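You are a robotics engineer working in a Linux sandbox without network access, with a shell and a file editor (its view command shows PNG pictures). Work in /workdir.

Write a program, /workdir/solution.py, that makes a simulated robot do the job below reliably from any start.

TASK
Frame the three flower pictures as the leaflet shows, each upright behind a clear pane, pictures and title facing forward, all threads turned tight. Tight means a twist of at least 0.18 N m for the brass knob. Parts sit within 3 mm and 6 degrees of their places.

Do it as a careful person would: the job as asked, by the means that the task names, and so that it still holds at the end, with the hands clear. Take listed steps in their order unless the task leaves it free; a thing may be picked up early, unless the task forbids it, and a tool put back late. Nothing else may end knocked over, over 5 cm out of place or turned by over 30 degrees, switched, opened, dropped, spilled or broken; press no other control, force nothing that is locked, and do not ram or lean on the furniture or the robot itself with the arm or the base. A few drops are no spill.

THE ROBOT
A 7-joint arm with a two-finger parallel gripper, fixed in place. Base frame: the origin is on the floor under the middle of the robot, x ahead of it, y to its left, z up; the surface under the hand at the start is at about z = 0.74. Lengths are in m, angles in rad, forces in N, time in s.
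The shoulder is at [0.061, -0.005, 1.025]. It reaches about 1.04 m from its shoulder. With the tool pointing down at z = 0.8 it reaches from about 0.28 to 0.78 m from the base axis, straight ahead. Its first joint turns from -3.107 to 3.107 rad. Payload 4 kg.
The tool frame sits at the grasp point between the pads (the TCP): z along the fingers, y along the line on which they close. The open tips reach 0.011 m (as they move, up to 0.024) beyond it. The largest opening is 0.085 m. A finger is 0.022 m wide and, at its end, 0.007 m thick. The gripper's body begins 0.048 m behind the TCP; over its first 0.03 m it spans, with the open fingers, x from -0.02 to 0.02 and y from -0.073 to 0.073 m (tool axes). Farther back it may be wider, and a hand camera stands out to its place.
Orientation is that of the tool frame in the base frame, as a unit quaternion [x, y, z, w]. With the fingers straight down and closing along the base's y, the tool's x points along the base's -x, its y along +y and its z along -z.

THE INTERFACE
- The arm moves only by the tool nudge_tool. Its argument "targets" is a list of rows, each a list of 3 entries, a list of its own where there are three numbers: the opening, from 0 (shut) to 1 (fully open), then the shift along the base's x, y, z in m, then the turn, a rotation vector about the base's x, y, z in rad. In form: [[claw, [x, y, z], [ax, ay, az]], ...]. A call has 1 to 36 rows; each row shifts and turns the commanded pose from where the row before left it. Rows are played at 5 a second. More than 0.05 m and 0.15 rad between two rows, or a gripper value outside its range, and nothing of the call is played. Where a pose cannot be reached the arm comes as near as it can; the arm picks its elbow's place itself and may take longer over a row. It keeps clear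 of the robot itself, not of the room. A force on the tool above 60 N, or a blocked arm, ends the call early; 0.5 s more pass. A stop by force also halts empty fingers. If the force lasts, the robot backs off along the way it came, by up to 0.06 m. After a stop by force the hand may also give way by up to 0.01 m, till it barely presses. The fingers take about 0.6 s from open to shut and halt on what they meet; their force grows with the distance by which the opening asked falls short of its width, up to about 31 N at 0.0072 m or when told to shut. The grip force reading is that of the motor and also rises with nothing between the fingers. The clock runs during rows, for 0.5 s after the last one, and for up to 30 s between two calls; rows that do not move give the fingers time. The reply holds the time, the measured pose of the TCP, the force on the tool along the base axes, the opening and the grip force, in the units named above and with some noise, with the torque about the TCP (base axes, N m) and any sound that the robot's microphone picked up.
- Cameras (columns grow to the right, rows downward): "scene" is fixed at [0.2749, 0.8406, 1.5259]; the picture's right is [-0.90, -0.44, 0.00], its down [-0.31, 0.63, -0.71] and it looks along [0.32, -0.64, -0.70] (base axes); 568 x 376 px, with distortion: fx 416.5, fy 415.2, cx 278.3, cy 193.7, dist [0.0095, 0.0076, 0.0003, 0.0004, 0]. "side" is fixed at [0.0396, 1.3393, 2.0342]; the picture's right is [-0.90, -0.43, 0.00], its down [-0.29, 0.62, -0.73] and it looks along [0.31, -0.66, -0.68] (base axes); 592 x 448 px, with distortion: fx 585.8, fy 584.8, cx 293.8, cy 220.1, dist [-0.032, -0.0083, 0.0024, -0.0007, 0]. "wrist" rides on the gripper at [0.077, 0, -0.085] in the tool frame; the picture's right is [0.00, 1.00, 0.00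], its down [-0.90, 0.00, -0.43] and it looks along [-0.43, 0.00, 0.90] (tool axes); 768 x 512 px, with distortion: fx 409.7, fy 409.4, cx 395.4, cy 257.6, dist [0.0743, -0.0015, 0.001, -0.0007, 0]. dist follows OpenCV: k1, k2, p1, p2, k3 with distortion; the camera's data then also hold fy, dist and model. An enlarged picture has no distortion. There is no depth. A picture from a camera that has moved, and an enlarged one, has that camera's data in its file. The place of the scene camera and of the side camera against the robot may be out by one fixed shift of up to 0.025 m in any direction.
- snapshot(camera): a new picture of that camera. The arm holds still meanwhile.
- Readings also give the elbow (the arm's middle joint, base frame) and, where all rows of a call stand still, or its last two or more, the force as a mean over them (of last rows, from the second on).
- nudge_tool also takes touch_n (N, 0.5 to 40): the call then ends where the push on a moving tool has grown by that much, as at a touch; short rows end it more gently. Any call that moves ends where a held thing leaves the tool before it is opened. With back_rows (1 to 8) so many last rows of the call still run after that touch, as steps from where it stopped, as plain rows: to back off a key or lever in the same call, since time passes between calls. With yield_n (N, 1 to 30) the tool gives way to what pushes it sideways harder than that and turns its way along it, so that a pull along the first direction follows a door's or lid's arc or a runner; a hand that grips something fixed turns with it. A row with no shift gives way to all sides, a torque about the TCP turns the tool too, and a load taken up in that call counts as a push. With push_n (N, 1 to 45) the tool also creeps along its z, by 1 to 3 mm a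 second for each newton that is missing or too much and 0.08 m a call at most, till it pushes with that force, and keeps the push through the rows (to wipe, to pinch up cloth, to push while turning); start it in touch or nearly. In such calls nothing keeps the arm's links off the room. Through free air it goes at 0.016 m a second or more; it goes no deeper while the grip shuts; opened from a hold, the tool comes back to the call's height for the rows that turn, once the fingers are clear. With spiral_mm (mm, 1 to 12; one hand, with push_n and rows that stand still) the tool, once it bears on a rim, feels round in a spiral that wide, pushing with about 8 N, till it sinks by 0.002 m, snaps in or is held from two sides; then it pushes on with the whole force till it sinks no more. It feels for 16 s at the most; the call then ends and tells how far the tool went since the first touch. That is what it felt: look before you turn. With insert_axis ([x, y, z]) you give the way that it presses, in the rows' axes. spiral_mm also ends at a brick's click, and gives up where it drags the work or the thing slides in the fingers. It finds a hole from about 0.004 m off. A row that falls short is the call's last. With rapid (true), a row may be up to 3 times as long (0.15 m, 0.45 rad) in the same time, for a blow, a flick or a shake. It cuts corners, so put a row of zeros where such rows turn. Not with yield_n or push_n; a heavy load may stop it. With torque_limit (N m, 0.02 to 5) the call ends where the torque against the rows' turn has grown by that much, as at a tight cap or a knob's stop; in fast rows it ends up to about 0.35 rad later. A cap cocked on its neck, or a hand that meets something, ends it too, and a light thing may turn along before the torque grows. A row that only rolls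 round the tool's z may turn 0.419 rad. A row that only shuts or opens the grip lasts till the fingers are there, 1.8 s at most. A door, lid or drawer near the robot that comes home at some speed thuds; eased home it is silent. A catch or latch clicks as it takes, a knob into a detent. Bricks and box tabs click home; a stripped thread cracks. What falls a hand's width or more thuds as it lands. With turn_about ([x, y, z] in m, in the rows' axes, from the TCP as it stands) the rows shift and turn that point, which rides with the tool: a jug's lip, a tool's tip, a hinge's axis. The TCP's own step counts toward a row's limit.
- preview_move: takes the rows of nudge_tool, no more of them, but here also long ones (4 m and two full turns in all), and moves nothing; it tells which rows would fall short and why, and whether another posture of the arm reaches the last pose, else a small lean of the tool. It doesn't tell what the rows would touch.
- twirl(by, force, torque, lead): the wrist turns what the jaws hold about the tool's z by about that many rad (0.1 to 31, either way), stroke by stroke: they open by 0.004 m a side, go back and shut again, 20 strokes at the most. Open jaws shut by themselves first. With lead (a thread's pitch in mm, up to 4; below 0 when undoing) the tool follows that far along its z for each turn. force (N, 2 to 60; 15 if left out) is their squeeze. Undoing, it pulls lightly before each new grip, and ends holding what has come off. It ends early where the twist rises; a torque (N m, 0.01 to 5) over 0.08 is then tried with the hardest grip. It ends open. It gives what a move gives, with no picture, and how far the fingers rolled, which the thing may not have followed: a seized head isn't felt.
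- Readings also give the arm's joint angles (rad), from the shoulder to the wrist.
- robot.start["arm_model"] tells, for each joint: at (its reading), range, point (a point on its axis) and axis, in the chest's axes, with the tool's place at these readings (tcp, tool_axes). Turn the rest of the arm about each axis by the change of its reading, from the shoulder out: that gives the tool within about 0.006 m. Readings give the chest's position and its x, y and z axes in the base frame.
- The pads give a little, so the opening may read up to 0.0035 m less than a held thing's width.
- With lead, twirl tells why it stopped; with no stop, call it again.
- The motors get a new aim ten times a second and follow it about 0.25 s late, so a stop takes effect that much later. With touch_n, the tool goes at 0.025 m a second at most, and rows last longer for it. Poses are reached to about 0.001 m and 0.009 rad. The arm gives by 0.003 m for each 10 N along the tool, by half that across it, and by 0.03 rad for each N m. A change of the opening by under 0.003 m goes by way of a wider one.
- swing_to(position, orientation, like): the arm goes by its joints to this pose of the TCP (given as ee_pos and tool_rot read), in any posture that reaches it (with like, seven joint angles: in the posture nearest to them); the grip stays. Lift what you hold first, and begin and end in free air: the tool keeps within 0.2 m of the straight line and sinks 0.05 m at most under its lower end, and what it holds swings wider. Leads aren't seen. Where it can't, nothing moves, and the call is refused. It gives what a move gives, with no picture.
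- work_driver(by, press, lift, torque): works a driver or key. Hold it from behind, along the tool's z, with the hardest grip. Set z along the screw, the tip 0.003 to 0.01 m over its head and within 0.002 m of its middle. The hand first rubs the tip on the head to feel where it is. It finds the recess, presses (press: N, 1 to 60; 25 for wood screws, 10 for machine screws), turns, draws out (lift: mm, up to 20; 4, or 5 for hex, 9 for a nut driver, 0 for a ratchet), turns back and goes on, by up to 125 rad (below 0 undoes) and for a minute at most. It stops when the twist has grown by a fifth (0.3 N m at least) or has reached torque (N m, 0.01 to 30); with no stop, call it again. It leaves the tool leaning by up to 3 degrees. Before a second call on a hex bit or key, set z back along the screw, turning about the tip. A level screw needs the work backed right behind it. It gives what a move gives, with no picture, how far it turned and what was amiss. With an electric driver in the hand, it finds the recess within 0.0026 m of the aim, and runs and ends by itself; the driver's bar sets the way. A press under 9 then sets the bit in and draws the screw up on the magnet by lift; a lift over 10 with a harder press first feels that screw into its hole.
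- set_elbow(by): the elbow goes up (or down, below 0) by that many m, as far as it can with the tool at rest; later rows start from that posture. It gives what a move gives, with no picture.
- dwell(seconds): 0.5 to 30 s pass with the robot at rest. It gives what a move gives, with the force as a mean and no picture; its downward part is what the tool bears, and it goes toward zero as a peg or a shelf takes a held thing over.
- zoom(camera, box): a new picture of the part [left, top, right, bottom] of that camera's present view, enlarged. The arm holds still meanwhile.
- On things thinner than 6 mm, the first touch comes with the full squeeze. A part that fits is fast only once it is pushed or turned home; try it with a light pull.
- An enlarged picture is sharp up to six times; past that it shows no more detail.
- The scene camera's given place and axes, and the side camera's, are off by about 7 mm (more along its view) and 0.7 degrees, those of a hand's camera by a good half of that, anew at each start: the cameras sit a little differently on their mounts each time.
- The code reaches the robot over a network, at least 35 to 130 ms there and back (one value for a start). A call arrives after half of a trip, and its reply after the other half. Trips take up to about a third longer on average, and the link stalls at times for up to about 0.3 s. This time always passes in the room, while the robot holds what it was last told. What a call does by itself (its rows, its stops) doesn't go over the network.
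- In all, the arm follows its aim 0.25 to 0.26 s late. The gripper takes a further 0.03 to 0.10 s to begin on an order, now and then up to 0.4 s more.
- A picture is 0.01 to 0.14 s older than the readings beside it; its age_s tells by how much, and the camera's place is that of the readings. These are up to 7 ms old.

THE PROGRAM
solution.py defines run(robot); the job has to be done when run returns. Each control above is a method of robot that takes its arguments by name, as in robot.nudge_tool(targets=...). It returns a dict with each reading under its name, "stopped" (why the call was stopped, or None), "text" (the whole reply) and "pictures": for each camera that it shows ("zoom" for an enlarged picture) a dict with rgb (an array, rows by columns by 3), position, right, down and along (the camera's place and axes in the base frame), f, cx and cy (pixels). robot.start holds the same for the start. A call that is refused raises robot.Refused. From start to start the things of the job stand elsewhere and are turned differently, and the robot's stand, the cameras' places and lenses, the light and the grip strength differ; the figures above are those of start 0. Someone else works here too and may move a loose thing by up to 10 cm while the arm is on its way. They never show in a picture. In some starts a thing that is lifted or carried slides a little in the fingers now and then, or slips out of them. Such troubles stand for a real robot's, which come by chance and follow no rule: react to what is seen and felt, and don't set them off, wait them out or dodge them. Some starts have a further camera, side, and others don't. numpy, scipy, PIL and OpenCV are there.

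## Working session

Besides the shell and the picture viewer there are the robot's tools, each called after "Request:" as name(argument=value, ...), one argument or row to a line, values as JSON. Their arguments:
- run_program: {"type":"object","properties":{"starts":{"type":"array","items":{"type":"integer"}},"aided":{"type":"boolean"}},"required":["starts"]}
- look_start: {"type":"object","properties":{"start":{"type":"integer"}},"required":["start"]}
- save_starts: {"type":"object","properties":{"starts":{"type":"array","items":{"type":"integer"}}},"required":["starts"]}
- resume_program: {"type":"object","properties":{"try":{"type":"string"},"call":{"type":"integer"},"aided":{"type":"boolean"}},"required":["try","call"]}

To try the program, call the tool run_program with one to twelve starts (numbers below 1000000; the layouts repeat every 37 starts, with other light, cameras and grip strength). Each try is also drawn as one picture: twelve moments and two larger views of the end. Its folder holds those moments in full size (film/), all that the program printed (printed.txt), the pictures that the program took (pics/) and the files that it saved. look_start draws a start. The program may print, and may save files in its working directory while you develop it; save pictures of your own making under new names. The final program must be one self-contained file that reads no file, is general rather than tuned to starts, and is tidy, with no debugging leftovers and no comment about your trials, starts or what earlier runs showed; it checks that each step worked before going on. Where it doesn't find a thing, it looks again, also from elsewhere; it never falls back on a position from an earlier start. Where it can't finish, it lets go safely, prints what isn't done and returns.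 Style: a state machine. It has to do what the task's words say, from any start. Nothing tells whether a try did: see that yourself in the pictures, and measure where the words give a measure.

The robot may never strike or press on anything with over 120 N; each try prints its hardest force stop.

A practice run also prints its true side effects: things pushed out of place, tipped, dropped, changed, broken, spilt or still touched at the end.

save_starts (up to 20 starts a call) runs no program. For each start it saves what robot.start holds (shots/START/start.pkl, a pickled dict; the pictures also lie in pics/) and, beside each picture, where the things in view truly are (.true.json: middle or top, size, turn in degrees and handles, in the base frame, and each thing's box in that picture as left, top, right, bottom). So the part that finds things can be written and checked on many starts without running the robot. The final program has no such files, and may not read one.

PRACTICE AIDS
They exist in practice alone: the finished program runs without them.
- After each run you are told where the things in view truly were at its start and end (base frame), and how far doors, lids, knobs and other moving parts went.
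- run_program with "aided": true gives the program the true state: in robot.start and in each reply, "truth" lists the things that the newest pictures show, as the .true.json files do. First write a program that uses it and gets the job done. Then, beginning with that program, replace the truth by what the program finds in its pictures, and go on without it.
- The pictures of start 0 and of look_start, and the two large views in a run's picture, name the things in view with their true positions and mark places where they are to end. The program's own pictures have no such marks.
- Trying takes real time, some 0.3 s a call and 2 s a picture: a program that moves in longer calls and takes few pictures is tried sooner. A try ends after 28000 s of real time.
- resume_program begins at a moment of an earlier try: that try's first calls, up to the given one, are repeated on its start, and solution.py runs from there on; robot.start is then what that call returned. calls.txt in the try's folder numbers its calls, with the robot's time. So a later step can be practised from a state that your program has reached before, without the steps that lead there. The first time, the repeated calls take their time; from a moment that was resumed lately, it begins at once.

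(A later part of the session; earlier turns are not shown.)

```bash
cd /workdir && cat src/f_plan.py
```

```text
# ---------------------------------------------------------------------------------- planning

STANDOFF = 0.07         # from here the hand looks at a part before it goes in
LIFT = 0.03
NARROW_PLAY = 0.006     # for the fingers, where a part lies close to something
REGRASP_COST = 1.5
EARLY_COST = 1.0
SHALLOW_COST = 4        # a shallow grip gives way easily, so the camera had better see the sheet's lower end
OPEN_GROUND = (-0.13, 0)    # on the board, before the foot
TABLE_TOP = (0.2005, 0.42)  # how far from the board's middle a part's middle is still well on the table
TROUBLE_COST = 1.2      # of a pose of the tool like one at which a step has failed


@dataclass(eq=False)
class Transfer:
    """One pick and put: with the part seen as turned by alike, the hand takes it by grasp and brings it to target."""
    part: Part
    alike: np.ndarray
    grasp: Grasp
    target: np.ndarray
    place: Place            # None where the part is only put down
    fall: float
    cost: float

    @property
    def pick(self):
        return self.part.pose @ self.alike @ self.grasp.tool

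    @property
    def entry(self):
        return self.place.entry if self.place else self.part.kind.slot_depth * (abs(self.target[2, 2]) > 0.99)


def topples(where):
    """Whether a part that is put down so will fall over."""
    return np.abs(where[2, :3]).max() < 0.95


def backed(tool, by):
    return tool @ pose(-by * Z)


class Planner:
    """Chooses among the grasps for one part."""

    def __init__(self, arm, room, part, troubles=(), grasps=None):
        self.arm, self.room, self.part, self.kind, self.troubles = arm, room, part, part.kind, troubles
        self.obstacles = room.obstacles(part)
        self.grasps = grasps or self.kind.grasps
        self.tools = np.array([g.tool for g in self.grasps])
        self.costs = np.array([g.cost for g in self.grasps])
        self.shallow = np.array([g.press > 0 for g in self.grasps])
        self.checked = {}

    def strain(self, where, rise, among=slice(None)):
        tools = where @ self.tools[among]
        strain = np.max([self.arm.strain(t) for t in (tools, backed(tools, STANDOFF), pose(rise * Z) @ tools)], axis=0)
        return strain + sum(TROUBLE_COST * ((np.abs(tools - trouble) * (1, 1, 1, 8)).max((1, 2)) < 0.2)
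                            for trouble in self.troubles)

    def has_room(self, where, index):
        """Whether the hand can come and go for this grasp."""
        key = (where.tobytes(), index)
        if key not in self.checked:
            grasp = self.grasps[index]
            tool, spare = where @ grasp.tool, 0.4 * (grasp.play - NARROW_PLAY)
            poses = [backed(tool, by) for by in (0, 0.02, 0.045, STANDOFF)] + [shifted(tool, LIFT * Z)]
            self.checked[key] = (hand(grasp.width, spare).at(tool).clear_of(self.obstacles, 0.0012)
                                 and hand(grasp.opening, spare).at(poses).clear_of(self.obstacles, 0.0012)
                                 and (grasp.made or hand(grasp.opening, 0.001).at(grasp.tool).clear_of(self.kind.solid, 0.0012)))
        return self.checked[key]

    def endings(self, place):
        """The grasps that can set the part into its place, the best first: their indices, costs and the part's falls."""
        target = self.room.target(place)
        costs = self.costs + self.kind.tilt_cost([g.tilt for g in self.grasps]) * (1 + SHALLOW_COST * self.shallow) \
            + self.strain(target, place.entry + 0.035)
        falls = np.full(len(costs), np.inf)
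        for index in np.flatnonzero(np.isfinite(costs)):
            falls[index] = next((fall for fall in np.arange(0, self.kind.fall + 0.001, 0.004)
                                 if self.has_room(shifted(target, (fall - 0.002) * Z), index)), np.inf)
        costs += 8 * falls
        indices = np.argsort(costs)[:np.isfinite(costs).sum()]
        return indices, costs[indices], falls[indices]

    def best(self, where, indices, costs):
        """The cheapest of these grasps with which the part can be taken from where: (cost, alike, rank)."""
        totals = np.array([costs + self.strain(where @ alike, LIFT, indices) for alike in self.kind.alike])
        for flat in np.argsort(totals, axis=None)[:np.isfinite(totals).sum()]:
            which, rank = np.unravel_index(flat, totals.shape)
            if self.has_room(where @ self.kind.alike[which], indices[rank]):
                return totals[which, rank], self.kind.alike[which], rank
        return np.inf, None, None

    def transfer(self, place):
        """The next pick and put towards the place: straight there, or by way of a spot for a new grip."""
        indices, costs, falls = self.endings(place)
        cost, alike, rank = self.best(self.part.pose, indices, costs)
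        straight = None if alike is None else Transfer(self.part, alike, self.grasps[indices[rank]],
                                                       self.room.target(place), place, falls[rank], cost)
        if cost < costs.min(initial=np.inf) + REGRASP_COST:
            return straight
        return self.detour(self.onward(place), cost) or straight

    def onward(self, place):
        """A function that tells what it costs to bring the part from a spot to its place, or the least that it can."""
        indices, costs, _ = self.endings(place)

        def cost(spot, least):
            if least:
                return min(np.min(costs + self.strain(spot @ alike, LIFT, indices), initial=np.inf) for alike in self.kind.alike)
            return self.best(spot, indices, costs)[0]
        return cost

    def detour(self, onward, limit=np.inf, spots=None):
        """The pick and put to the spot that is best with the cost of going on from it, if that is under the limit."""
        strains = self.strain(self.part.pose, LIFT)
        firsts = np.array([i for i in np.flatnonzero(np.isfinite(strains)) if self.has_room(self.part.pose, i)], int)
        options, chosen = [], None
        for spot, extra in (spots or self.room.spots(self.part)) if len(firsts) else ():
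            first = self.costs[firsts] + strains[firsts] + self.strain(spot, LIFT, firsts) + REGRASP_COST + extra
            if self.kind.stands and abs(spot[2, 2]) > 0.99:
                up = spot[2] @ self.tools[firsts]
                first += SHALLOW_COST * self.shallow[firsts] * self.kind.tilt_cost(np.degrees(np.arctan2(up[:, 0], -up[:, 2])), 2)
            options.append((first.min() + onward(spot, True), first, spot))
        for bound, first, spot in sorted(options, key=lambda option: option[0])[:80]:
            if bound >= limit - 0.1:
                break
            rank = next((r for r in np.argsort(first)[:np.isfinite(first).sum()] if self.has_room(spot, firsts[r])), None)
            total = np.inf if rank is None else first[rank] + onward(spot, False)
            if total < limit:
                limit, chosen = total, Transfer(self.part, pose(), self.grasps[firsts[rank]], spot, None, 0.0, total)
        return chosen

    def parking(self, origin):
        """The best spot for putting down the held part, which came from origin, and how far it will fall there."""
        spots = self.room.spots(self.part, lying=True) + [(origin, 1 + 3 * topples(origin))]
        options = sorted(((extra + self.strain(spot, LIFT)[0] + 2 * distance(spot, self.arm.pose), spot)
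                          for spot, extra in spots), key=lambda option: option[0])
        for fall, (cost, spot) in itertools.product((0.0, 0.005, 0.012, 0.02, 0.035), options):
            if np.isfinite(cost) and self.has_room(shifted(spot, fall * Z), 0):
                return spot, fall
        raise Setback(f"there is no room for the {self.kind.name}")


@functools.cache
def shallow_grasps(kind):
    """Grasps for a sheet that lies on something: the leading corners of the pads only just take its side edges."""
    half, width, grasps = kind.size[2] / 2, kind.size[1], []
    edge = np.arange(-half, half, 0.0005)[:, None] * Z
    points = [(z * Z, 0) for z in (half - 0.012, half - 0.018, 0, 0.018 - half, 0.012 - half)]
    for grasp, depth in itertools.product(grasps_across(Y, width, points, ((0, 0),)), (0.003, 0.0002, -0.0008)):
        along, _, inward = grasp.tool[0, :3]
        if abs(inward) < 0.6 or grasp.tilt % 10:
            continue
        tool = shifted(grasp.tool, (depth - 0.011 * abs(along)) * np.sign(inward) * X)
        x, _, z = apply(inverse(tool), edge).T
        contact = 0.0005 * np.sum((np.abs(x) < 0.011) & (z < tip_reach(width) + max(0.0015 - depth, 0) / abs(inward)))
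        if contact >= 0.0025:
            grasps.append(Grasp(tool, width, grasp.tilt, 1 + 0.003 / contact - 150 * depth, NARROW_PLAY, 0.0055 - depth))
    return grasps


@functools.cache
def pinches(kind):
    """Grasps for a sheet that leans on something: across its thickness, at a corner or the middle of an edge."""
    points = [((kind.size / 2 - 0.01) * (0, y, z), 2.5) for y in (-1, 0, 1) for z in (-1, 0, 1) if y or z]
    return [replace(grasp, tilt=np.inf, play=play, cost=grasp.cost + 0.01 / play) for play in (0.016, NARROW_PLAY)
            for grasp in grasps_across(X, kind.size[0], points, ((0.002, 0),), step=15)]


def awkward_grasps(part):
    """For a part that the usual grasps cannot get at: narrow ones, and ones that only serve to take it elsewhere."""
    kind = part.kind
    grasps = [replace(grasp, play=NARROW_PLAY, cost=grasp.cost + 1) for grasp in kind.grasps]
    if kind.stands:
        return kind.grasps + grasps + shallow_grasps(kind) + pinches(kind)
    along, up = np.eye(3)[kind.size.argmax()], np.eye(3)[np.abs(part.pose[2, :3]).argmax()]
    if kind not in (RAIL, POST) or along @ up:
        return grasps
    up = up * np.sign(part.pose[2, :3] @ up)
    across = np.cross(along, up)
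    length, width, height = (abs(kind.size @ axis) for axis in (along, across, up))
    for cant, side, tilt in itertools.product((0, -9, 9, -17, 17), (1, -1), range(-60, 61, 10)):
        rotation = (turn(along, cant) @ turn(across, tilt))[:3, :3] @ np.column_stack([side * along, side * across, -up])
        down, slant = apply(turn(along, cant), -up), abs(np.sin(np.radians(cant)))
        level = (width * slant + height * up @ down) / 2 - 0.011 * abs(np.sin(np.radians(tilt)))
        for shift, depth, play in itertools.product(np.linspace(-0.3, 0.3, 7), (0.0035, 0.006, 0.009), (NARROW_PLAY, 0.011)):
            if depth > 0.004 or abs(tilt) <= 10:
                tips = shift * length * along + (level + depth) * down
                cost = 1 + 0.01 / depth + 0.01 / play + 5 * slant + 20 * length * abs(shift) + abs(tilt) / 100
                grasps.append(Grasp(pose(tips - tip_reach(width) * rotation[:, 2], rotation),
                                    width + 0.6 * height * slant, np.inf, cost, play))
    return grasps


def next_transfer(arm, room, place, troubles):
    """The best pick and put towards filling the place. That may be one that only leaves a sheet or a knob better placed."""
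    parts = room.loose(place.kind)
    for awkward in (False, True):
        options = [Planner(arm, room, part, troubles, awkward and awkward_grasps(part)).transfer(place)
                   for part in parts if not part.unread]
        if any(options):
            return min(filter(None, options), key=lambda option: option.cost)

    def prospect(spot, least):
        hidden = len(place.kind.alike) == 1 and room.faces_away(spot)
        return 2.5 if topples(spot) else 3 * abs(spot[2, 0]) + 6 * hidden
    options = (Planner(arm, room, part, troubles, awkward_grasps(part)).detour(prospect, spots=room.spots(part) + room.brinks(part))
               for part in parts if part.kind not in (POST, RAIL))
    return next(filter(None, options), None)


@dataclass(eq=False)
class Drag:
    """The shut fingers bear on a lying part with the tool at this pose, and slide it by the shift."""
    part: Part
    tool: np.ndarray
    shift: np.ndarray


def cramp_of(arm, room, rail):
    """A function that tells how cramped a grasp from above would be after a shift of the rail."""
    usual = [grasp for grasp in RAIL.grasps if grasp.tilt == 0 and grasp.cost < 0.3]
    planner = Planner(arm, room, rail, grasps=usual + [replace(grasp, play=NARROW_PLAY) for grasp in usual])
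    now = inverse(room.board) @ rail.pose
    heading = turn(Z, np.degrees(np.arctan2(-now[0, 1], now[1, 1])))

    def cramp(shift):
        spot = shifted(heading, (now[:3, 3] + shift @ room.board[:3, :3]) * (1, 1, 0))
        return next((3 * (grasp.play == NARROW_PLAY) for rest in rests(RAIL, pose(), spot)[:1]
                     for index, grasp in enumerate(planner.grasps) if planner.has_room(room.board @ rest, index)), 10)
    return cramp


def next_drag(arm, room, part):
    """The best way to slide a part that cannot be gripped where it lies towards open ground, or None."""
    obstacles, things, axis = room.obstacles(part), room.things(part), np.abs(part.pose[2, :3]).argmax()
    up = part.pose[:3, axis] * np.sign(part.pose[2, axis])
    top, tip = part.pose[:3, 3] + part.kind.size[axis] / 2 * up, pose(-tip_reach(0) * Z)
    tools = np.array([shifted(turn(Z, bearing) @ turn(Y, -tilt) @ pose(rotation=FORWARD) @ tip, top + (0.002 + tilt / 5000) * Z)
                      for bearing in range(0, 360, 15) for tilt in (0, 20, 35, 50)])
    lengths, cramp, options = (0.03, 0.045, 0.06, 0.1, 0.15), None, []
    if part.kind is RAIL:
        lengths, cramp = (0.004, 0.007, 0.01, 0.013, 0.02, *lengths), cramp_of(arm, room, part)
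    for length, bearing in itertools.product(lengths, range(0, 360, 18)):
        shift = room.board[:3, :3] @ apply(turn(Z, bearing), length * X)
        climb = max(-(up @ shift) / up[2], 0) * Z
        way = part.kind.solid.at([shifted(part.pose, s * (shift + climb) + 0.002 * Z) for s in np.linspace(0.2, 1, 9)])
        spot = apply(inverse(room.board), part.pose[:3, 3] + shift)[:2]
        if way.clear_of(things, min(part.solid.gap(things), 0.004) - 0.001) and np.all(np.abs(spot - BOARD_MIDDLE) < TABLE_TOP):
            blocked = not way.clear_of(obstacles, min(part.solid.gap(obstacles), 0) - 0.002)
            cost = 10 * blocked + cramp(shift) + 24 * length if cramp else 3 * blocked + room.random.uniform(0, 1)
            options.append((cost + 25 * np.linalg.norm(spot - OPEN_GROUND), shift))
    for _, shift in sorted(options, key=lambda option: option[0]):
        strains = arm.strain(tools) + arm.strain(pose(shift) @ tools) + arm.strain(pose(0.05 * Z) @ tools)
        for tool in tools[np.argsort(strains)[:np.isfinite(strains).sum()]]:
            way = [shifted(tool, s * shift + rise * Z) for s in np.linspace(0, 1, 6) for rise in (0.003, 0.05)]
            if hand(0.0, 0.003).at(way).clear_of(obstacles, 0.001):
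                return Drag(part, tool, shift)
    return None


def early_move(arm, room, troubles):
    """A transfer or a drag for a part that the hand could hardly get at once the frame stands before it, or None."""
    for part in room.loose(RAIL, KNOB):
        place = next(place for place in PLACES if place.kind is part.kind)
        later = Planner(arm, room.before(place), part)
        plan, onward = later.transfer(place), later.onward(place)
        move = Planner(arm, room, part, troubles).detour(onward, plan.cost - EARLY_COST if plan else np.inf)
        if move is None and plan is None:
            move = Planner(arm, room, part, troubles, awkward_grasps(part)).detour(onward) \
                or part.kind is RAIL and next_drag(arm, room, part)
        if move:
            return move
    return None


def next_move(arm, room, places, troubles):
    """The transfer or drag that best serves the first of the open places, or None. The pictures may go in any order."""
    kind = places[0].kind
    step = [place for place in places if place.kind in FRONTS] if kind in FRONTS else places[:1]
    transfers = (next_transfer(arm, room, place, troubles) for place in step)
    drags = (next_drag(arm, room, part) for part in room.loose(kind) if kind is not KNOB)
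    return next(filter(None, itertools.chain(transfers, drags)), None)


# ---------------------------------------------------------------------------------- places to look from

def camera_over(frame, point, away, bearing, tilt):
    """The tool pose from which the wrist camera looks at a point; bearing and tilt are taken in the frame."""
    rotation = (frame @ turn(Z, bearing) @ turn(Y, -tilt))[:3, :3] @ FORWARD
    camera = pose(rotation=rotation) @ CAMERA
    return pose(point - away * camera[:3, 2] - camera[:3, 3], rotation)


def stance(arm, obstacles, frame, point, away, bearing, tilt):
    """The easy pose that comes nearest to looking at a point of the frame in this way."""
    options = []
    for farther, aside, steeper in itertools.product((0, -0.05, 0.05), range(-60, 61, 15), range(-45, 46, 15)):
        tool = camera_over(frame, apply(frame, np.array(point)), away + farther, bearing + aside, tilt - steeper)
        options.append((abs(farther) / 0.1 + abs(aside) / 40 + abs(steeper) / 40 + arm.strain(tool), tool))
    for cost, tool in sorted(options, key=lambda option: option[0]):
        if np.isfinite(cost) and hand(arm.claw).at(tool).clear_of(obstacles, 0.02):
            return tool
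    raise NoWay("there is no place to look from")


def shown(view, points, normals, blockers):
    """Which of these patches a view shows from near enough and squarely enough."""
    rays = view.eye - points
    good = (np.linalg.norm(rays, axis=1) < 0.55) & (np.sum(unit(rays) * normals, 1) > 0.5)
    good &= view.inside(view.project(points), 30)
    good[good] = view.sees(points[good], blockers + view.hand.grown(0.004))
    return good


def vantage(arm, room, obstacles, views, points, normals, weights):
    """The easy pose from which the wrist camera shows most of what the views so far have missed."""
    random, blockers = room.random, room.blockers()
    weights = weights * 0.25 ** sum(shown(view, points, normals, blockers) for view in views)
    ahead, options = unit((room.board[:3, 3] - arm.shoulder)[:2]), []
    for point in points[random.choice(len(points), 400, p=weights / weights.sum())]:
        bearing = np.degrees(np.arctan2(*(point - arm.shoulder)[1::-1])) + random.uniform(-70, 70)
        tool = camera_over(pose(), point, random.uniform(0.25, 0.42), bearing, random.uniform(-15, 75))
        tool = tool @ pose(-random.uniform(0, 0.1) * X)
        strain, facing = arm.strain(tool), unit((backed(tool, arm.hand_length)[:3, 3] - arm.shoulder)[:2]) @ ahead
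        if strain < 1 and facing > 0.3 and hand(arm.claw).at(tool).clear_of(obstacles, 0.02):
            gain = weights[shown(arm.last_view.moved_to(tool), points, normals, blockers)].sum()
            options.append((gain * (1 - 0.4 * strain - 0.3 * distance(tool, arm.pose)), tool))
    if not options:
        raise NoWay("there is no place to look from")
    return max(options, key=lambda option: option[0])[1]
```

```bash
cd /workdir && cat src/e_room.py
```

```text
# ---------------------------------------------------------------------------------- finding the board and the leaflet

BOARD_LEVEL = 0.752     # about; the survey measures it
BOARD_MIDDLE = np.array([(BOARD_SPAN[0] + BOARD_SPAN[1]) / 2, 0])


def find_board(views, shoulder):
    """The board's rough pose and how well it matches: a warm board on a cool table, with a dark foot on it."""
    cell = 0.008
    x, y, _ = plane(pose(), 0, BOARD_MIDDLE, (0.195, 0.435), cell).transpose(2, 0, 1)
    pattern = np.zeros((*x.shape, 3), np.float32)
    for (x0, x1, y0, y1), tint in ((BOARD_SPAN, (0.3, 0.66, -0.13)), (FOOT_SPAN, (-0.3, 0.5, 0.2))):
        pattern[(x > x0) & (x < x1) & (y > y0) & (y < y1)] = tint
    points = plane(pose(), BOARD_LEVEL, shoulder[:2] + (0.4, 0), (1.05, 1.05), cell)
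    total, count = 0, 0
    for view in views:
        tints, seen = tints_at(view, points)
        total, count = total + tints * seen[..., None], count + seen[..., None]
    image = total / np.maximum(count, 1)
    image = (image - np.median(image[count[..., 0] > 0], axis=0)) * (count > 0)
    weights = np.array([0.4, 1, 2], np.float32)
    image, size = np.clip(image * weights, -0.7, 0.7).astype(np.float32), np.array(image.shape[1::-1])
    best = (0.0, pose())
    for degrees in range(0, 360, 2):
        back = cv2.getRotationMatrix2D(((size - 1) / 2).tolist(), degrees, 1)
        turned = cv2.warpAffine(image, back, size.tolist(), flags=cv2.INTER_LINEAR | cv2.WARP_INVERSE_MAP)
        _, match, _, corner = cv2.minMaxLoc(cv2.matchTemplate(turned, pattern * weights, cv2.TM_CCOEFF_NORMED))
        column, row = back @ (*(corner + (np.array(x.shape[::-1]) - 1) / 2), 1)
        board = shifted(turn(Z, degrees), points[0, 0] + (row * cell, column * cell, 0)) @ pose((*-BOARD_MIDDLE, 0))
        if match > best[0] and apply(inverse(board), shoulder)[0] < BOARD_SPAN[0]:
            best = (match, board)
    return best


def find_leaflet(views, board):
    """The leaflet's pose in the board's frame and by how much its white margin stands out."""
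    x0, x1, y0, y1 = LEAFLET_SPAN
    rims = [np.vstack([np.linspace((a, c, 0), (b, d, 0), 10) for a, b, c, d in (
        (x0 + 0.02, x1 - 0.02, y0 - out, y0 - out), (x0 + 0.02, x1 - 0.02, y1 + out, y1 + out),
        (x0 - out, x0 - out, y0 + 0.02, y1 - 0.02), (x1 + out, x1 + out, y0 + 0.02, y1 - 0.02))])
        for out in (-0.006, 0.007)]
    shifts = plane(pose(), 0, (BOARD_SPAN[1] + 0.11, 0), (0.12, 0.25), 0.006).reshape(-1, 1, 3)
    best = (-np.inf, pose())
    for degrees in range(-30, 31, 2):
        lean, total, count = turn(Z, degrees) @ LEAFLET_LEAN, 0, 0
        for view in views:
            (inner, seen), (outer, too) = (tints_at(view, apply(board, apply(lean, rim) + shifts)) for rim in rims)
            total, count = total + np.clip(inner - outer, -0.3, 0.3)[..., 0] * (seen & too), count + (seen & too)
        contrast = (total / np.maximum(count, 1)).mean(1)
        if contrast.max() > best[0]:
            best = (contrast.max(), shifted(lean, shifts[contrast.argmax(), 0]))
    return best


# ---------------------------------------------------------------------------------- the table top

SEEN = 0.55             # the share of its outline that must lie on edges for a thing to count as seen
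CLEARLY_SEEN = 0.75
READ = 0.8              # how well a front must match
IN_STAND = [0.001, 0.002, 0.0003, 0.002, 0.005, 0.005]      # by how much a thing may be off: shifts, then turns
ON_TABLE = [0.004, 0.004, 0.0003, 0.002, 0.002, 0.03]
ON_ITS_FACE = [0.0003, 0.002, 0.002, 0.02, 0.003, 0.003]
REGION = dict(middle=(-0.05, 0), reach=(0.28, 0.50))    # where on the table parts are looked for


@dataclass(eq=False)
class Part:
    kind: Kind
    pose: np.ndarray
    place: Place = None     # set once the part sits in it
    unread: bool = False    # for a sheet whose front has not been seen, so that its top is not known

    @property
    def solid(self):
        return self.kind.solid.at(self.pose)

    @property
    def in_stand(self):
        return bool(self.kind.stands) and abs(self.pose[2, 2]) > 0.99


def extent(kind, where):
    """Half of the part's length along each axis of the frame in which its pose is given."""
    if kind is KNOB and abs(where[2, 2]) < 0.7:
        return np.array([0.015, 0.0125, 0.012])
    return np.abs(where[:3, :3]) @ kind.size / 2


def rests(kind, lie, spot):
    """How a part may rest about a spot of the board's frame: flat on board or table, or aslant over the board's edge."""
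    half = extent(kind, lie)
    corners = Boxes.of_size(2 * half).at(spot).corners()[0, :, :2]
    beyond = np.c_[BOARD_SPAN[::2] - corners, corners - BOARD_SPAN[1::2]]
    edge = beyond.max(0).argmax()
    flat, overhang, poses = shifted(spot, half[2] * Z) @ lie, beyond[:, edge].max(), []
    if beyond.mean(0).max() < 0.006:
        poses.append(flat)
    if beyond.min(0).max() > -0.012:
        poses.append(shifted(flat, TABLE_LEVEL * Z))
    if overhang > 0.016 and beyond[:, edge].min() < 0 and kind is not KNOB:
        outward = (-X, -Y, X, Y)[edge]
        hinge = pose(spot[:3, 3] - beyond[:, edge].mean() * outward)
        poses.append(hinge @ turn(np.cross(Z, outward), np.degrees(np.arcsin(-TABLE_LEVEL / overhang))) @ inverse(hinge) @ flat)
    return poses


def look_alikes(kind, where):
    """This pose and those near it: a sheet may lean in its slot, and a lying post has many parallel edges."""
    if kind.stands and abs(where[2, 2]) > 0.99:
        sole = pose(kind.lower_end * np.sign(where[2, 2]))
        return [where @ sole @ turn(Y, lean) @ inverse(sole) for lean in (0, -2, 2, -4, 4)]
    if kind is not POST or abs(where[2, 2]) > 0.5:
        return [where]
    rolled = where @ turn(Z, 90)
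    rolled = shifted(rolled, (extent(kind, rolled) - extent(kind, where)) * Z)
    return [shifted(lying, aside * np.cross(Z, where[:3, 2])) for lying in (where, rolled) for aside in (0, -0.004, 0.004, -0.008, 0.008)]


def likeness(stuff, tints):
    """From -1 to 1: how much these tints, taken against the board's, look like the stuff."""
    _, warmth, purple = np.moveaxis(tints, -1, 0)
    amount = (purple + 0.27 * warmth) / 0.15 if stuff == "walnut" else np.minimum(warmth / 0.5, -purple / 0.25)
    return 2 * np.clip(amount, 0, 1) - 1


def picture_match(view, where, blockers, front):
    """Up to 1: how well the colours on the front of a sheet match those of a picture."""
    z, y = np.meshgrid(np.linspace(0.042, -0.042, 36), np.linspace(0.038, -0.038, 30), indexing="ij")
    points = apply(where, np.stack([0 * y - 0.0015, y, z], -1))
    seen = view.sees(points.reshape(-1, 3), view.hand + blockers.apart_from(where)).reshape(6, 6, 5, 6).all((1, 3))
    if seen.mean() < 0.6:
        return 0.0
    patches = tints_at(view, points)[0].reshape(6, 6, 5, 6, 3).mean((1, 3))[seen][:, 1:]
    patches -= patches.mean(0)
    return patches.ravel() @ unit((front[seen] - front[seen].mean(0)).ravel()) / np.hypot(np.linalg.norm(patches), 0.3)


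def title_match(view, where, blockers):
    """Up to 1: how much the front of the plate is mottled with letters along its upper half, and plain below."""
    z, y = np.meshgrid((0.0053, 0.0038, 0.0023, -0.0033, -0.0043, -0.0053), np.linspace(0.027, -0.027, 108), indexing="ij")
    points = apply(where, np.stack([0 * y - 0.0015, y, z], -1))
    seen = view.sees(points.reshape(-1, 3), view.hand + blockers.apart_from(where)).reshape(2, -1)
    if seen[0].mean() < 0.5:
        return 0.0
    light = tints_at(view, points)[0][..., 0]
    ripple = np.abs(light - cv2.blur(light, (13, 1))).reshape(2, -1)
    letters, below = (np.median(band[visible]) if visible.mean() > 0.5 else 0.0 for band, visible in zip(ripple, seen))
    return letters / np.hypot(letters, 0.008 + below)


def brass_share(view, where, blockers, board_tint):
    """Up to 1: how much of the plate at this pose shows yellow, less what does so right beside it."""
    profile = [(0, -0.011), (0, 0.011)] + [(x, z) for x in (-0.0015, 0.0015) for z in np.linspace(-0.0105, 0.0105, 8)]
    points = apply(where, np.array([(x, y, z) for y in np.linspace(-0.033, 0.033, 23) for x, z in profile]))
    points = points[view.sees(points, blockers + view.hand + PLATE.solid.grown(-0.0002).at(where))]
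    if len(points) < 10:
        return 0.0
    yellow = np.float32(board_tint[2] - view.log @ TINTS[:, 2] > 0.12)
    gap = cv2.distanceTransform(1 - view.cover(PLATE.solid.at(where)), cv2.DIST_L2, 3)
    return float(view.sample(yellow, view.project(points)[None]).mean() - 1.5 * yellow[(gap > 2.5) & (gap < 6)].mean())


class Room:
    """What is known of the things on the table."""

    def __init__(self, board, leaflet):
        self.board = self.foot = board
        self.leaflet = leaflet      # in the board's frame
        self.tint = None            # the board's
        self.parts = []
        self.unknown = []           # poses of sheets in stands that have not been told apart yet
        self.doubtful = []          # parts that were not seen well enough
        self.tried = []             # places to which a part has been brought
        self.tumbled = set()        # the kinds of which a part has been dropped
        self.random = np.random.default_rng(0)

    def things(self, without=None):
        """All that stands on the board or the table."""
        leaflet = LEAFLET.solid.grown(0.009).at(self.board @ self.leaflet)
        return sum((p.solid for p in self.parts if p is not without), FOOT_BODY.at(self.foot) + leaflet)

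    def obstacles(self, without=None):
        return GROUND.at(self.board) + (STANDS.at(self.board) + self.things(without)).grown(0.001)

    def blockers(self, without=None, frame=True):
        """What hides edges."""
        ground = (GROUND[1:] + STANDS).grown(-0.001).at(self.board)
        return sum((p.solid for p in self.parts if p is not without and p.kind is not PANE and (frame or not p.place)),
                   ground + FOOT_BODY.grown(-0.0008).at(self.foot) if frame else ground)

    def masks(self):
        """What hides the ground or could be taken for a part."""
        things = STANDS.at(self.board) + FOOT_BODY.at(self.foot) + LEAFLET.solid.at(self.board @ self.leaflet)
        things = sum((FERN.solid.at(where) for where in self.unknown), things)
        return sum((p.solid for p in self.parts if p.kind is not PANE), things).grown(0.0015)

    def missing(self):
        return Counter(place.kind for place in PLACES) - Counter(part.kind for part in self.parts)

    def target(self, place):
        return self.foot @ place.pose

    def unfilled(self):
        return [place for place in PLACES if all(part.place is not place for part in self.parts)]

    def loose(self, *kinds):
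        return [part for part in self.parts if part.kind in kinds and part.place is None]

    def before(self, place):
        """The room as it will be when the first place of this kind has its turn."""
        room, turn_of = copy.copy(self), [p.kind for p in PLACES].index(place.kind)
        room.parts = [Part(p.kind, self.target(p), p) for p in PLACES[:turn_of]] + self.loose(*(p.kind for p in PLACES[turn_of:]))
        return room

    def level(self, where):
        """The board's axes at a pose's position."""
        return pose(where[:3, 3], self.board[:3, :3])

    def faces_away(self, where):
        """Whether the front of a sheet at this pose is turned down or away from the robot."""
        return where[:3, 0] @ (Z - self.board[:3, 0]) > 0.5

    # Measuring the board and the foot.

    def measure(self, views):
        """Fits the board, the foot and the wrist camera's mounting; gives the share seen."""
        where, _ = fit_outline(PLAIN_FIXTURE, self.board, views, [0.01] * 3 + [0.0005, 0.0005, 0.03],
                               [0.014, 0.01, 0.008, 0.006, 0.004, 0.003, 0.002, 0.0015],
                               mount_spread=[0.004] * 3 + [0.005] * 3)
        self.board, share = fit_outline(FIXTURE, where, views, [0.003] * 3 + [0.0005, 0.0005, 0.005],
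                                        [0.0015, 0.001, 0.001], mount_spread=[0.002] * 3 + [0.003] * 3)
        self.foot, leaflet = self.board, self.board @ self.leaflet
        leaflet, seen = fit_outline(LEAFLET, leaflet, views, [0.01, 0.01, 0.001, 0.005, 0.02, 0.03],
                                    [0.014, 0.01, 0.006, 0.004, 0.003, 0.002], self.blockers(), self.level(leaflet))
        note("leaflet", seen, off(self.board @ self.leaflet, leaflet, self.level(leaflet)))
        if seen > CLEARLY_SEEN:
            self.leaflet = inverse(self.board) @ leaflet
        samples = [tints_at(view, plane(self.board, 0, BOARD_MIDDLE, (0.16, 0.4), 0.01), self.masks()) for view in views]
        self.tint = np.median(np.vstack([tints[seen] for tints, seen in samples]), axis=0)
        return share

    def frame(self):
        """The foot with the parts that sit on it, as one shape."""
        places = [p.place for p in self.parts if p.place and p.kind is not PANE]
        outlines = [p.kind.outline + np.r_[p.pose[:3, 3], 0, 0, 0, 0] for p in places if p.kind.stuff == "walnut"]
        return Shape(np.vstack([FOOT.outline, *outlines]), sum((p.kind.solid.at(p.pose) for p in places), FOOT.solid))

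    def fit_foot(self, views, tries=1):
        """The foot's pose and the share seen; after the first try it is sought ever farther from where it was."""
        frame, blockers, fits = self.frame(), self.blockers(frame=False), []
        spread = np.array([0.005, 0.005, 0, 0, 0, 0.03])
        for far in np.linspace(0, 3, tries):
            start = max(fits, key=lambda fit: fit[1])[0] if len(fits) % 2 else self.foot
            reaches = ([0.01, 0.006, 0.004] if far else []) + [0.003, 0.002, 0.001]
            fits.append(fit_outline(frame, start @ twist(far * spread * self.random.uniform(-1, 1, 6)), views, spread, reaches, blockers))
            if fits[-1][1] > CLEARLY_SEEN:
                break
        where, share = max(fits, key=lambda fit: fit[1])
        return fit_outline(Shape(FOOT.outline, frame.solid), where, views, spread / 5, [0.001] * 2, blockers)[0], share

    def slide_to(self, where):
        """How far the outer rods would move if the foot went to this pose."""
        return max(np.linalg.norm(apply(where, y * Y) - apply(self.foot, y * Y)) for y in (-ROD_Y, ROD_Y))

    def move_foot(self, where):
        for part in self.parts:
            if part.place:
                part.pose = where @ inverse(self.foot) @ part.pose
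        self.foot = where

    # Finding parts.

    def take_stock(self, views, thorough, focus):
        """Adds the missing parts that the views show. A thorough search makes do with fainter signs."""
        self.doubtful, least_share = [], 0.5 if thorough else 0.68
        self.find_placed(views, least_share)
        self.find_standing(views)
        for kind in (RAIL, POST, KNOB):
            if kind in self.missing():
                self.find_lying(kind, views, least_share)
        for kind in (*FRONTS, PANE, PLATE, RAIL, POST):
< truncated lines 282-340 >
...re panes."""
        sought = self.missing().keys() - self.tumbled
        if PLATE in sought:
            self.parts += [Part(PLATE, where) for where, shows in self.standing(PLATE, views)
                           if shows and max(brass_share(view, where, self.blockers(), self.tint) for view in views) > 0.5]
        sheets = self.standing(PANE, views) if sought & {PANE, *FRONTS} else []
        matches = [(*self.front(kind, where, views), kind, where) for where, _ in sheets for kind in FRONTS if kind in sought]
        note("fronts", [(round(float(m[0]), 2), m[2].name[:4]) for m in sorted(matches, key=lambda match: -match[0])[:5]])
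        for match, turned, kind, where in sorted(matches, key=lambda found: -found[0]):
            if match > READ and kind in self.missing():
                self.parts.append(Part(kind, turned))
                sheets = [sheet for sheet in sheets if sheet[0] is not where]
        self.unknown = [where for where, shows in sheets if shows]
        if PANE in sought and not self.missing().keys() & FRONTS.keys():
            self.parts += [Part(PANE, where) for where in self.unknown[:self.missing()[PANE]]]
            self.unknown = []

    def front(self, kind, where, views):
        """How well, up to 1, the views show this kind's front on a sheet, and the sheet's pose turned to suit it."""
        blockers, best = self.blockers(), (0.0, where)
        for turned, view in itertools.product(where @ np.array(HALF_TURNS), views):
            if -turned[:3, 0] @ unit(view.eye - turned[:3, 3]) > (0.45 if kind is PLATE else 0.2):
                match = title_match(view, turned, blockers) if kind is PLATE else picture_match(view, turned, blockers, FRONTS[kind])
                best = max(best, (match, turned), key=lambda found: found[0])
        return best

    def likely_spots(self, kind, lie, views):
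        """Where in the board's frame, and turned how, the views show a patch of the part's stuff and size."""
        cell, half, masks = 0.003, extent(kind, lie), self.masks()
        points, total, count = plane(pose(), half[2], cell=cell, **REGION), 0, 0
        for view in views:
            tints, seen = tints_at(view, apply(self.board, points), masks)
            total, count = total + likeness(kind.stuff, tints - self.tint) * seen, count + seen
        image = (total / np.maximum(count, 1)).astype(np.float32)
        offsets = plane(pose(), 0, (0, 0), [np.hypot(*half[:2]) + 0.016] * 2, cell)
        turns = [turn(Z, degrees) for degrees in np.linspace(0, 180, round(8 + 500 * half[:2].max()), endpoint=False)]
        scores = []
        for yaw in turns:
            beyond = (np.abs(apply(inverse(yaw), offsets)[..., :2]) - half[:2]).max(-1)
            inner, ring = beyond < 0, (beyond > 0.004) & (beyond < 0.014)
            scores.append(cv2.filter2D(image, -1, np.float32(inner / inner.sum() - 0.5 * ring / ring.sum()),
                                       borderType=cv2.BORDER_CONSTANT))
        score, yaws = np.max(scores, axis=0), np.argmax(scores, axis=0)
        peaks = np.argwhere((score == cv2.dilate(score, np.ones((11, 11)))) & (score > 0.4))
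        return [(score[i, j], shifted(turns[yaws[i, j]], points[i, j] * (1, 1, 0))) for i, j in peaks]

    def looks_like(self, kind, where, views):
        """From -1 to 1: how much the views show the part's stuff along its middle."""
        axis = np.eye(3)[kind.size.argmax()] * kind.size.max()
        middle = circle(0.008 * Z, 0.007, 15)[:, :3] if kind is KNOB else np.linspace(-0.4 * axis, 0.4 * axis, 15)
        points, masks, values = apply(where, middle), self.masks(), []
        for view in views:
            tints = view.sample(view.log, view.project(points)[None])[0] @ TINTS
            values += list(likeness(kind.stuff, tints - self.tint)[view.sees(points, masks + view.hand)])
        return sum(values) / (len(values) + 3)

    def find_lying(self, kind, views, least_share):
        spots = [(score, lie, spot) for lie in kind.lies for score, spot in self.likely_spots(kind, lie, views)]
        fits = []
        for score, lie, spot in sorted(spots, key=lambda found: -found[0])[:20]:
            spins = range(0, 360, 45) if kind is KNOB and abs(lie[2, 2]) < 0.7 else [0]
            for start in (self.board @ rest for degrees in spins for rest in rests(kind, lie, spot @ turn(Z, degrees))):
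                if any(share > CLEARLY_SEEN and not kind.solid.at(where).clear_of(kind.solid.at(start), 0)
                       for where, share in fits) or self.looks_like(kind, start, views) < 0.1:
                    continue
                fits.append(self.fit_lying(kind, start, views, [0.008, 0.006, 0.004, 0.003, 0.002, 0.001]))
                note("  cand", kind.name, round(float(score), 2), apply(inverse(self.board), start[:3, 3]), start[2, :3], round(fits[-1][1], 2), off(start, fits[-1][0], self.level(start)), self.looks_like(kind, start, views), self.looks_like(kind, fits[-1][0], views)) if LOUD else 0
        for where, share in sorted(fits, key=lambda fit: -fit[1]):
            if share > 0.4 and kind in self.missing() and kind.solid.at(where).gap(self.obstacles()[2:]) > -0.012 \
                    and self.looks_like(kind, where, views) > 0.3:
                where, share = max((self.fit_lying(kind, start, views, [0.003, 0.002, 0.001, 0.001])
                                    for start in look_alikes(kind, where)), key=lambda fit: fit[1])
                share = (share + best_share(kind, where, views, self.blockers())) / 2
                note("found" if share > least_share else "weak", kind.name, round(share, 2), apply(inverse(self.board), where[:3, 3]))
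                (self.parts if share > least_share else self.doubtful).append(Part(kind, where))

    def fit_lying(self, kind, start, views, reaches):
        """Fits a part that rests about so. One that lies flat stays flat."""
        aslant = 0.3 < np.abs(start[:3, :3].T @ self.board[:3, 2]).max() < 0.9999 and kind is not KNOB
        spread = [0.006, 0.006] + ([0.003, 0.1, 0.1] if aslant else [0, 0, 0]) + [0.004 / extent(kind, start).max()]
        return fit_outline(kind, start, views, spread, reaches, self.blockers(), self.level(start))

    def find_fallen(self, kind, views, thorough, focus):
        """Looks for a part that has come to rest anyhow. A front that does not show is taken to face away."""
        near = self.board[:3, 3] if focus is None else focus
        patch = plane(self.level(pose(near)), 0, (0, 0), (0.1, 0.1), 0.05).reshape(-1, 3)
        views = sorted(views[-8:], key=lambda view: -view.sees(patch, view.hand).sum())[:6]
        opaque = sum((p.solid.grown(0.001) for p in self.parts if p.kind is not PANE and not thorough), NO_BOXES)
        starts = self.likely_poses(kind, [EdgeMap(view, opaque) for view in views], near, 0.55 if focus is None else 0.3)
        things, blockers, fits, fronted = self.things(), self.blockers(), [], len(kind.alike) == 1
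        slots = [self.target(place) for place in self.unfilled() if kind.stands and place.kind.stands is kind.stands]
        for start in starts + slots + self.free_stands(kind):
            if all(distance(start, fit[3]) > 0.005 for fit in fits):
                where, share = fit_outline(kind, start, views, [0.004] * 3 + [0.06] * 3, [0.005, 0.003, 0.002, 0.001, 0.001], blockers)
                solid, apart = kind.solid.at(where), all(distance(where, p.pose) > 0.008 for p in self.parts)
                if apart and solid.gap(things) > -0.0045 and solid.gap(self.obstacles()) < 0.002:
                    match, turned = self.front(kind, where, views) if fronted and share > 0.4 else (0.0, where)
                    share = (share + best_share(kind, where, views, blockers)) / 2
                    borne_out = match > READ or self.has_colour(kind, where, views)
                    fits.append((borne_out, share + 0.18 * (borne_out and kind in FRONTS or match > READ), match > READ, turned))
        note("fallen", kind.name, [(int(b), round(float(s), 2), int(m), apply(inverse(self.board), w[:3, 3]), w[2, :3].round(2)) for b, s, m, w in sorted(fits, key=lambda fit: -fit[1])[:2]])
        if fits:
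            borne_out, share, read, where = max(fits, key=lambda fit: fit[1] + 0.1 * fit[0])
            if not read:
                eye = np.mean([view.eye for view in views], axis=0)
                where = max(where @ np.array(HALF_TURNS), key=lambda a: fronted * a[:3, 0] @ (eye - a[:3, 3]) + a[2, 2])
            part = Part(kind, where, unread=fronted and not read)
            (self.parts if borne_out and share > (0.63 if thorough else 0.68) else self.doubtful).append(part)

    def has_colour(self, kind, where, views):
        """Whether the views show a wooden part's stuff at this pose, or a picture's back: plain, and paler than the board."""
        if kind not in FRONTS:
            return kind.stuff != "walnut" or self.looks_like(kind, where, views) > 0.3
        points, blockers = plane(where @ turn(Y, 90), 0, (0, 0), (0.048, 0.032), 0.008), self.blockers()
        for view in views:
            seen = view.sees(points.reshape(-1, 3), view.hand + blockers)
            if seen.mean() > 0.5 and abs(where[:3, 0] @ unit(view.eye - where[:3, 3])) > 0.25:
                hues = (tints_at(view, points)[0] - self.tint).reshape(-1, 3)[seen, 1:]
                hue = np.median(hues, axis=0)
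                if np.mean(np.abs(hues - hue).max(1) < 0.07) > 0.95 and -0.3 < hue[0] < -0.05:
                    return True
        return False

    def likely_poses(self, kind, maps, near, reach):
        """Rough poses of a part with one of the straight edges in the views on a broad face, the best first."""
        things, ground = self.things(), GROUND.grown(-0.003).at(self.board)
        edges = edges_in_space(maps, self.board[2, 3] + np.arange(TABLE_LEVEL, 0.18, 0.003), (0.018, kind.size.max() + 0.004),
                               lambda points: np.linalg.norm((points - near)[:, :2], axis=1) < reach)
        known, found = (things + STANDS.at(self.board)).grown(0.002), []
        edges = [edge[1:] for edge in edges if known.hold(np.linspace(*edge[1:], 5)).mean() < 0.7][:80 if kind.stands else 40]
        eye = np.mean([edge_map.view.eye for edge_map in maps], axis=0)
        for (start, stop), facing in itertools.product(edges, {POST: [pose(), turn(Z, 90)], RAIL: [turn(Y, 90)]}.get(kind, [pose()])):
            size = 2 * extent(kind, facing)
            faces = faces_along(size, start, stop)
            faces = faces[~ground.hold(face_corners(size, faces).reshape(-1, 3)).reshape(-1, 4).any(1)]
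            support = face_support(maps, size, faces)
            for best in np.argsort(-support)[:40]:
                behind = np.sign(faces[best, :3, 0] @ (faces[best, :3, 3] - eye)) * (size[0] / 2 - 0.0015)
                where = faces[best] @ pose(behind * X) @ facing
                if kind.solid.at(where).gap(things) > -0.0045:
                    found.append((support[best], where))
                    break
        return [where for _, where in sorted(found, key=lambda item: -item[0])[:25]]

    def loose_near(self, part):
        """The part and the loose ones that lie round it."""
        return [part] + [p for p in self.parts if p is not part and not p.place and not p.kind.stands
                         and np.linalg.norm((p.pose - part.pose)[:2, 3]) < 0.1]

    def hiding_places(self, focus):
        """Patches worth looking at for the missing parts: their middles, normals and weights."""
        missing, patches = self.missing(), []
        if missing.keys() - {PANE, PLATE, *FRONTS} or focus is not None:
            for point in plane(self.board, 0.015, cell=0.03, **REGION).reshape(-1, 3):
                outside = np.abs(apply(inverse(self.board), point)[:2] - BOARD_MIDDLE) - (0.2, 0.41)
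                near = 0 if focus is None else 8 * np.exp(-np.sum((point - focus)[:2] ** 2) / 0.12 ** 2)
                patches.append((point, Z, (1 if outside.max() < 0 else 0.2) + near))
        patches += [(corner, Z, 40) for part in self.doubtful if part.kind in missing
                    for corner in part.kind.solid.at(shifted(part.pose, 0.002 * Z)).corners().reshape(-1, 3)[:8]]
        patches += [(corner, Z, 30) for place in self.unfilled() if place.kind in missing and place in self.tried
                    for corner in place.kind.solid.at(shifted(self.target(place), 0.002 * Z)).corners()[0, 1::2]]
        stands = [where for kind in missing if kind.stands for where in self.free_stands(kind)]
        for where, side, y, z in itertools.product(stands, (-1, 1), (-0.03, 0.03), (-0.03, 0.04)):
            patches.append((apply(where, np.array([side * 0.003, y, z])), side * where[:3, 0], 12 if side < 0 else 1))
        return [np.array(column) for column in zip(*patches)]

    # Places for putting a part down.

    def free_spots(self, part, turns, extra=0.0):
        """Free places on the board for the part turned in one of these ways, each with a cost."""
        kind, obstacles, found, random = part.kind, self.obstacles(part)[2:], [], np.random.default_rng(0)
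        low, high = np.array(BOARD_SPAN[::2]) + 0.008, np.array(BOARD_SPAN[1::2]) - 0.008
        for _ in range(2500):
            rest = turn(Z, 15 * random.integers(24)) @ turns[random.integers(len(turns))]
            half = extent(kind, rest)
            xy = random.uniform(low, high)
            if (xy - half[:2] > low).all() and (xy + half[:2] < high).all():
                spot = self.board @ shifted(rest, (*xy, half[2]))
                gap = kind.solid.at(spot).gap(obstacles)
                if gap > 0.012:
                    found.append((spot, extra + 15 * (0.03 - gap)))
            if len(found) == 120:
                break
        return found

    def spots(self, part, lying=False):
        """Free stands or free places on the board, each with a cost. A knob that is upside down has to be laid down first."""
        kind = part.kind
        if kind.stands:
            turns = HALF_TURNS if kind is PANE or part.unread else HALF_TURNS[:2]
            return self.free_spots(part, kind.lies, 1.5) \
                + [(where @ turned, 0.0) for where in self.free_stands(kind, part) for turned in turns]
        lying = kind is not RAIL and (lying or kind is KNOB and part.pose[2, 2] < -0.7)
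        sides = [lie @ alike for lie in kind.lies if abs(lie[2, 2]) < 0.7 for alike in kind.alike]
        return self.free_spots(part, kind.alike) + (self.free_spots(part, sides, 1.0) if lying else [])

    def brinks(self, part):
        """Poses from which a sheet that is let go falls over onto a free place, with its front up."""
        hinges = [(pose(part.kind.size / 2 * (1, 0, end)), 65 * end) for end in (-1, 1)]
        return [(spot @ hinge @ turn(Y, degrees) @ inverse(hinge), cost)
                for spot, cost in self.spots(part) if part.kind.stands and spot[2, 0] < -0.9 for hinge, degrees in hinges]
```

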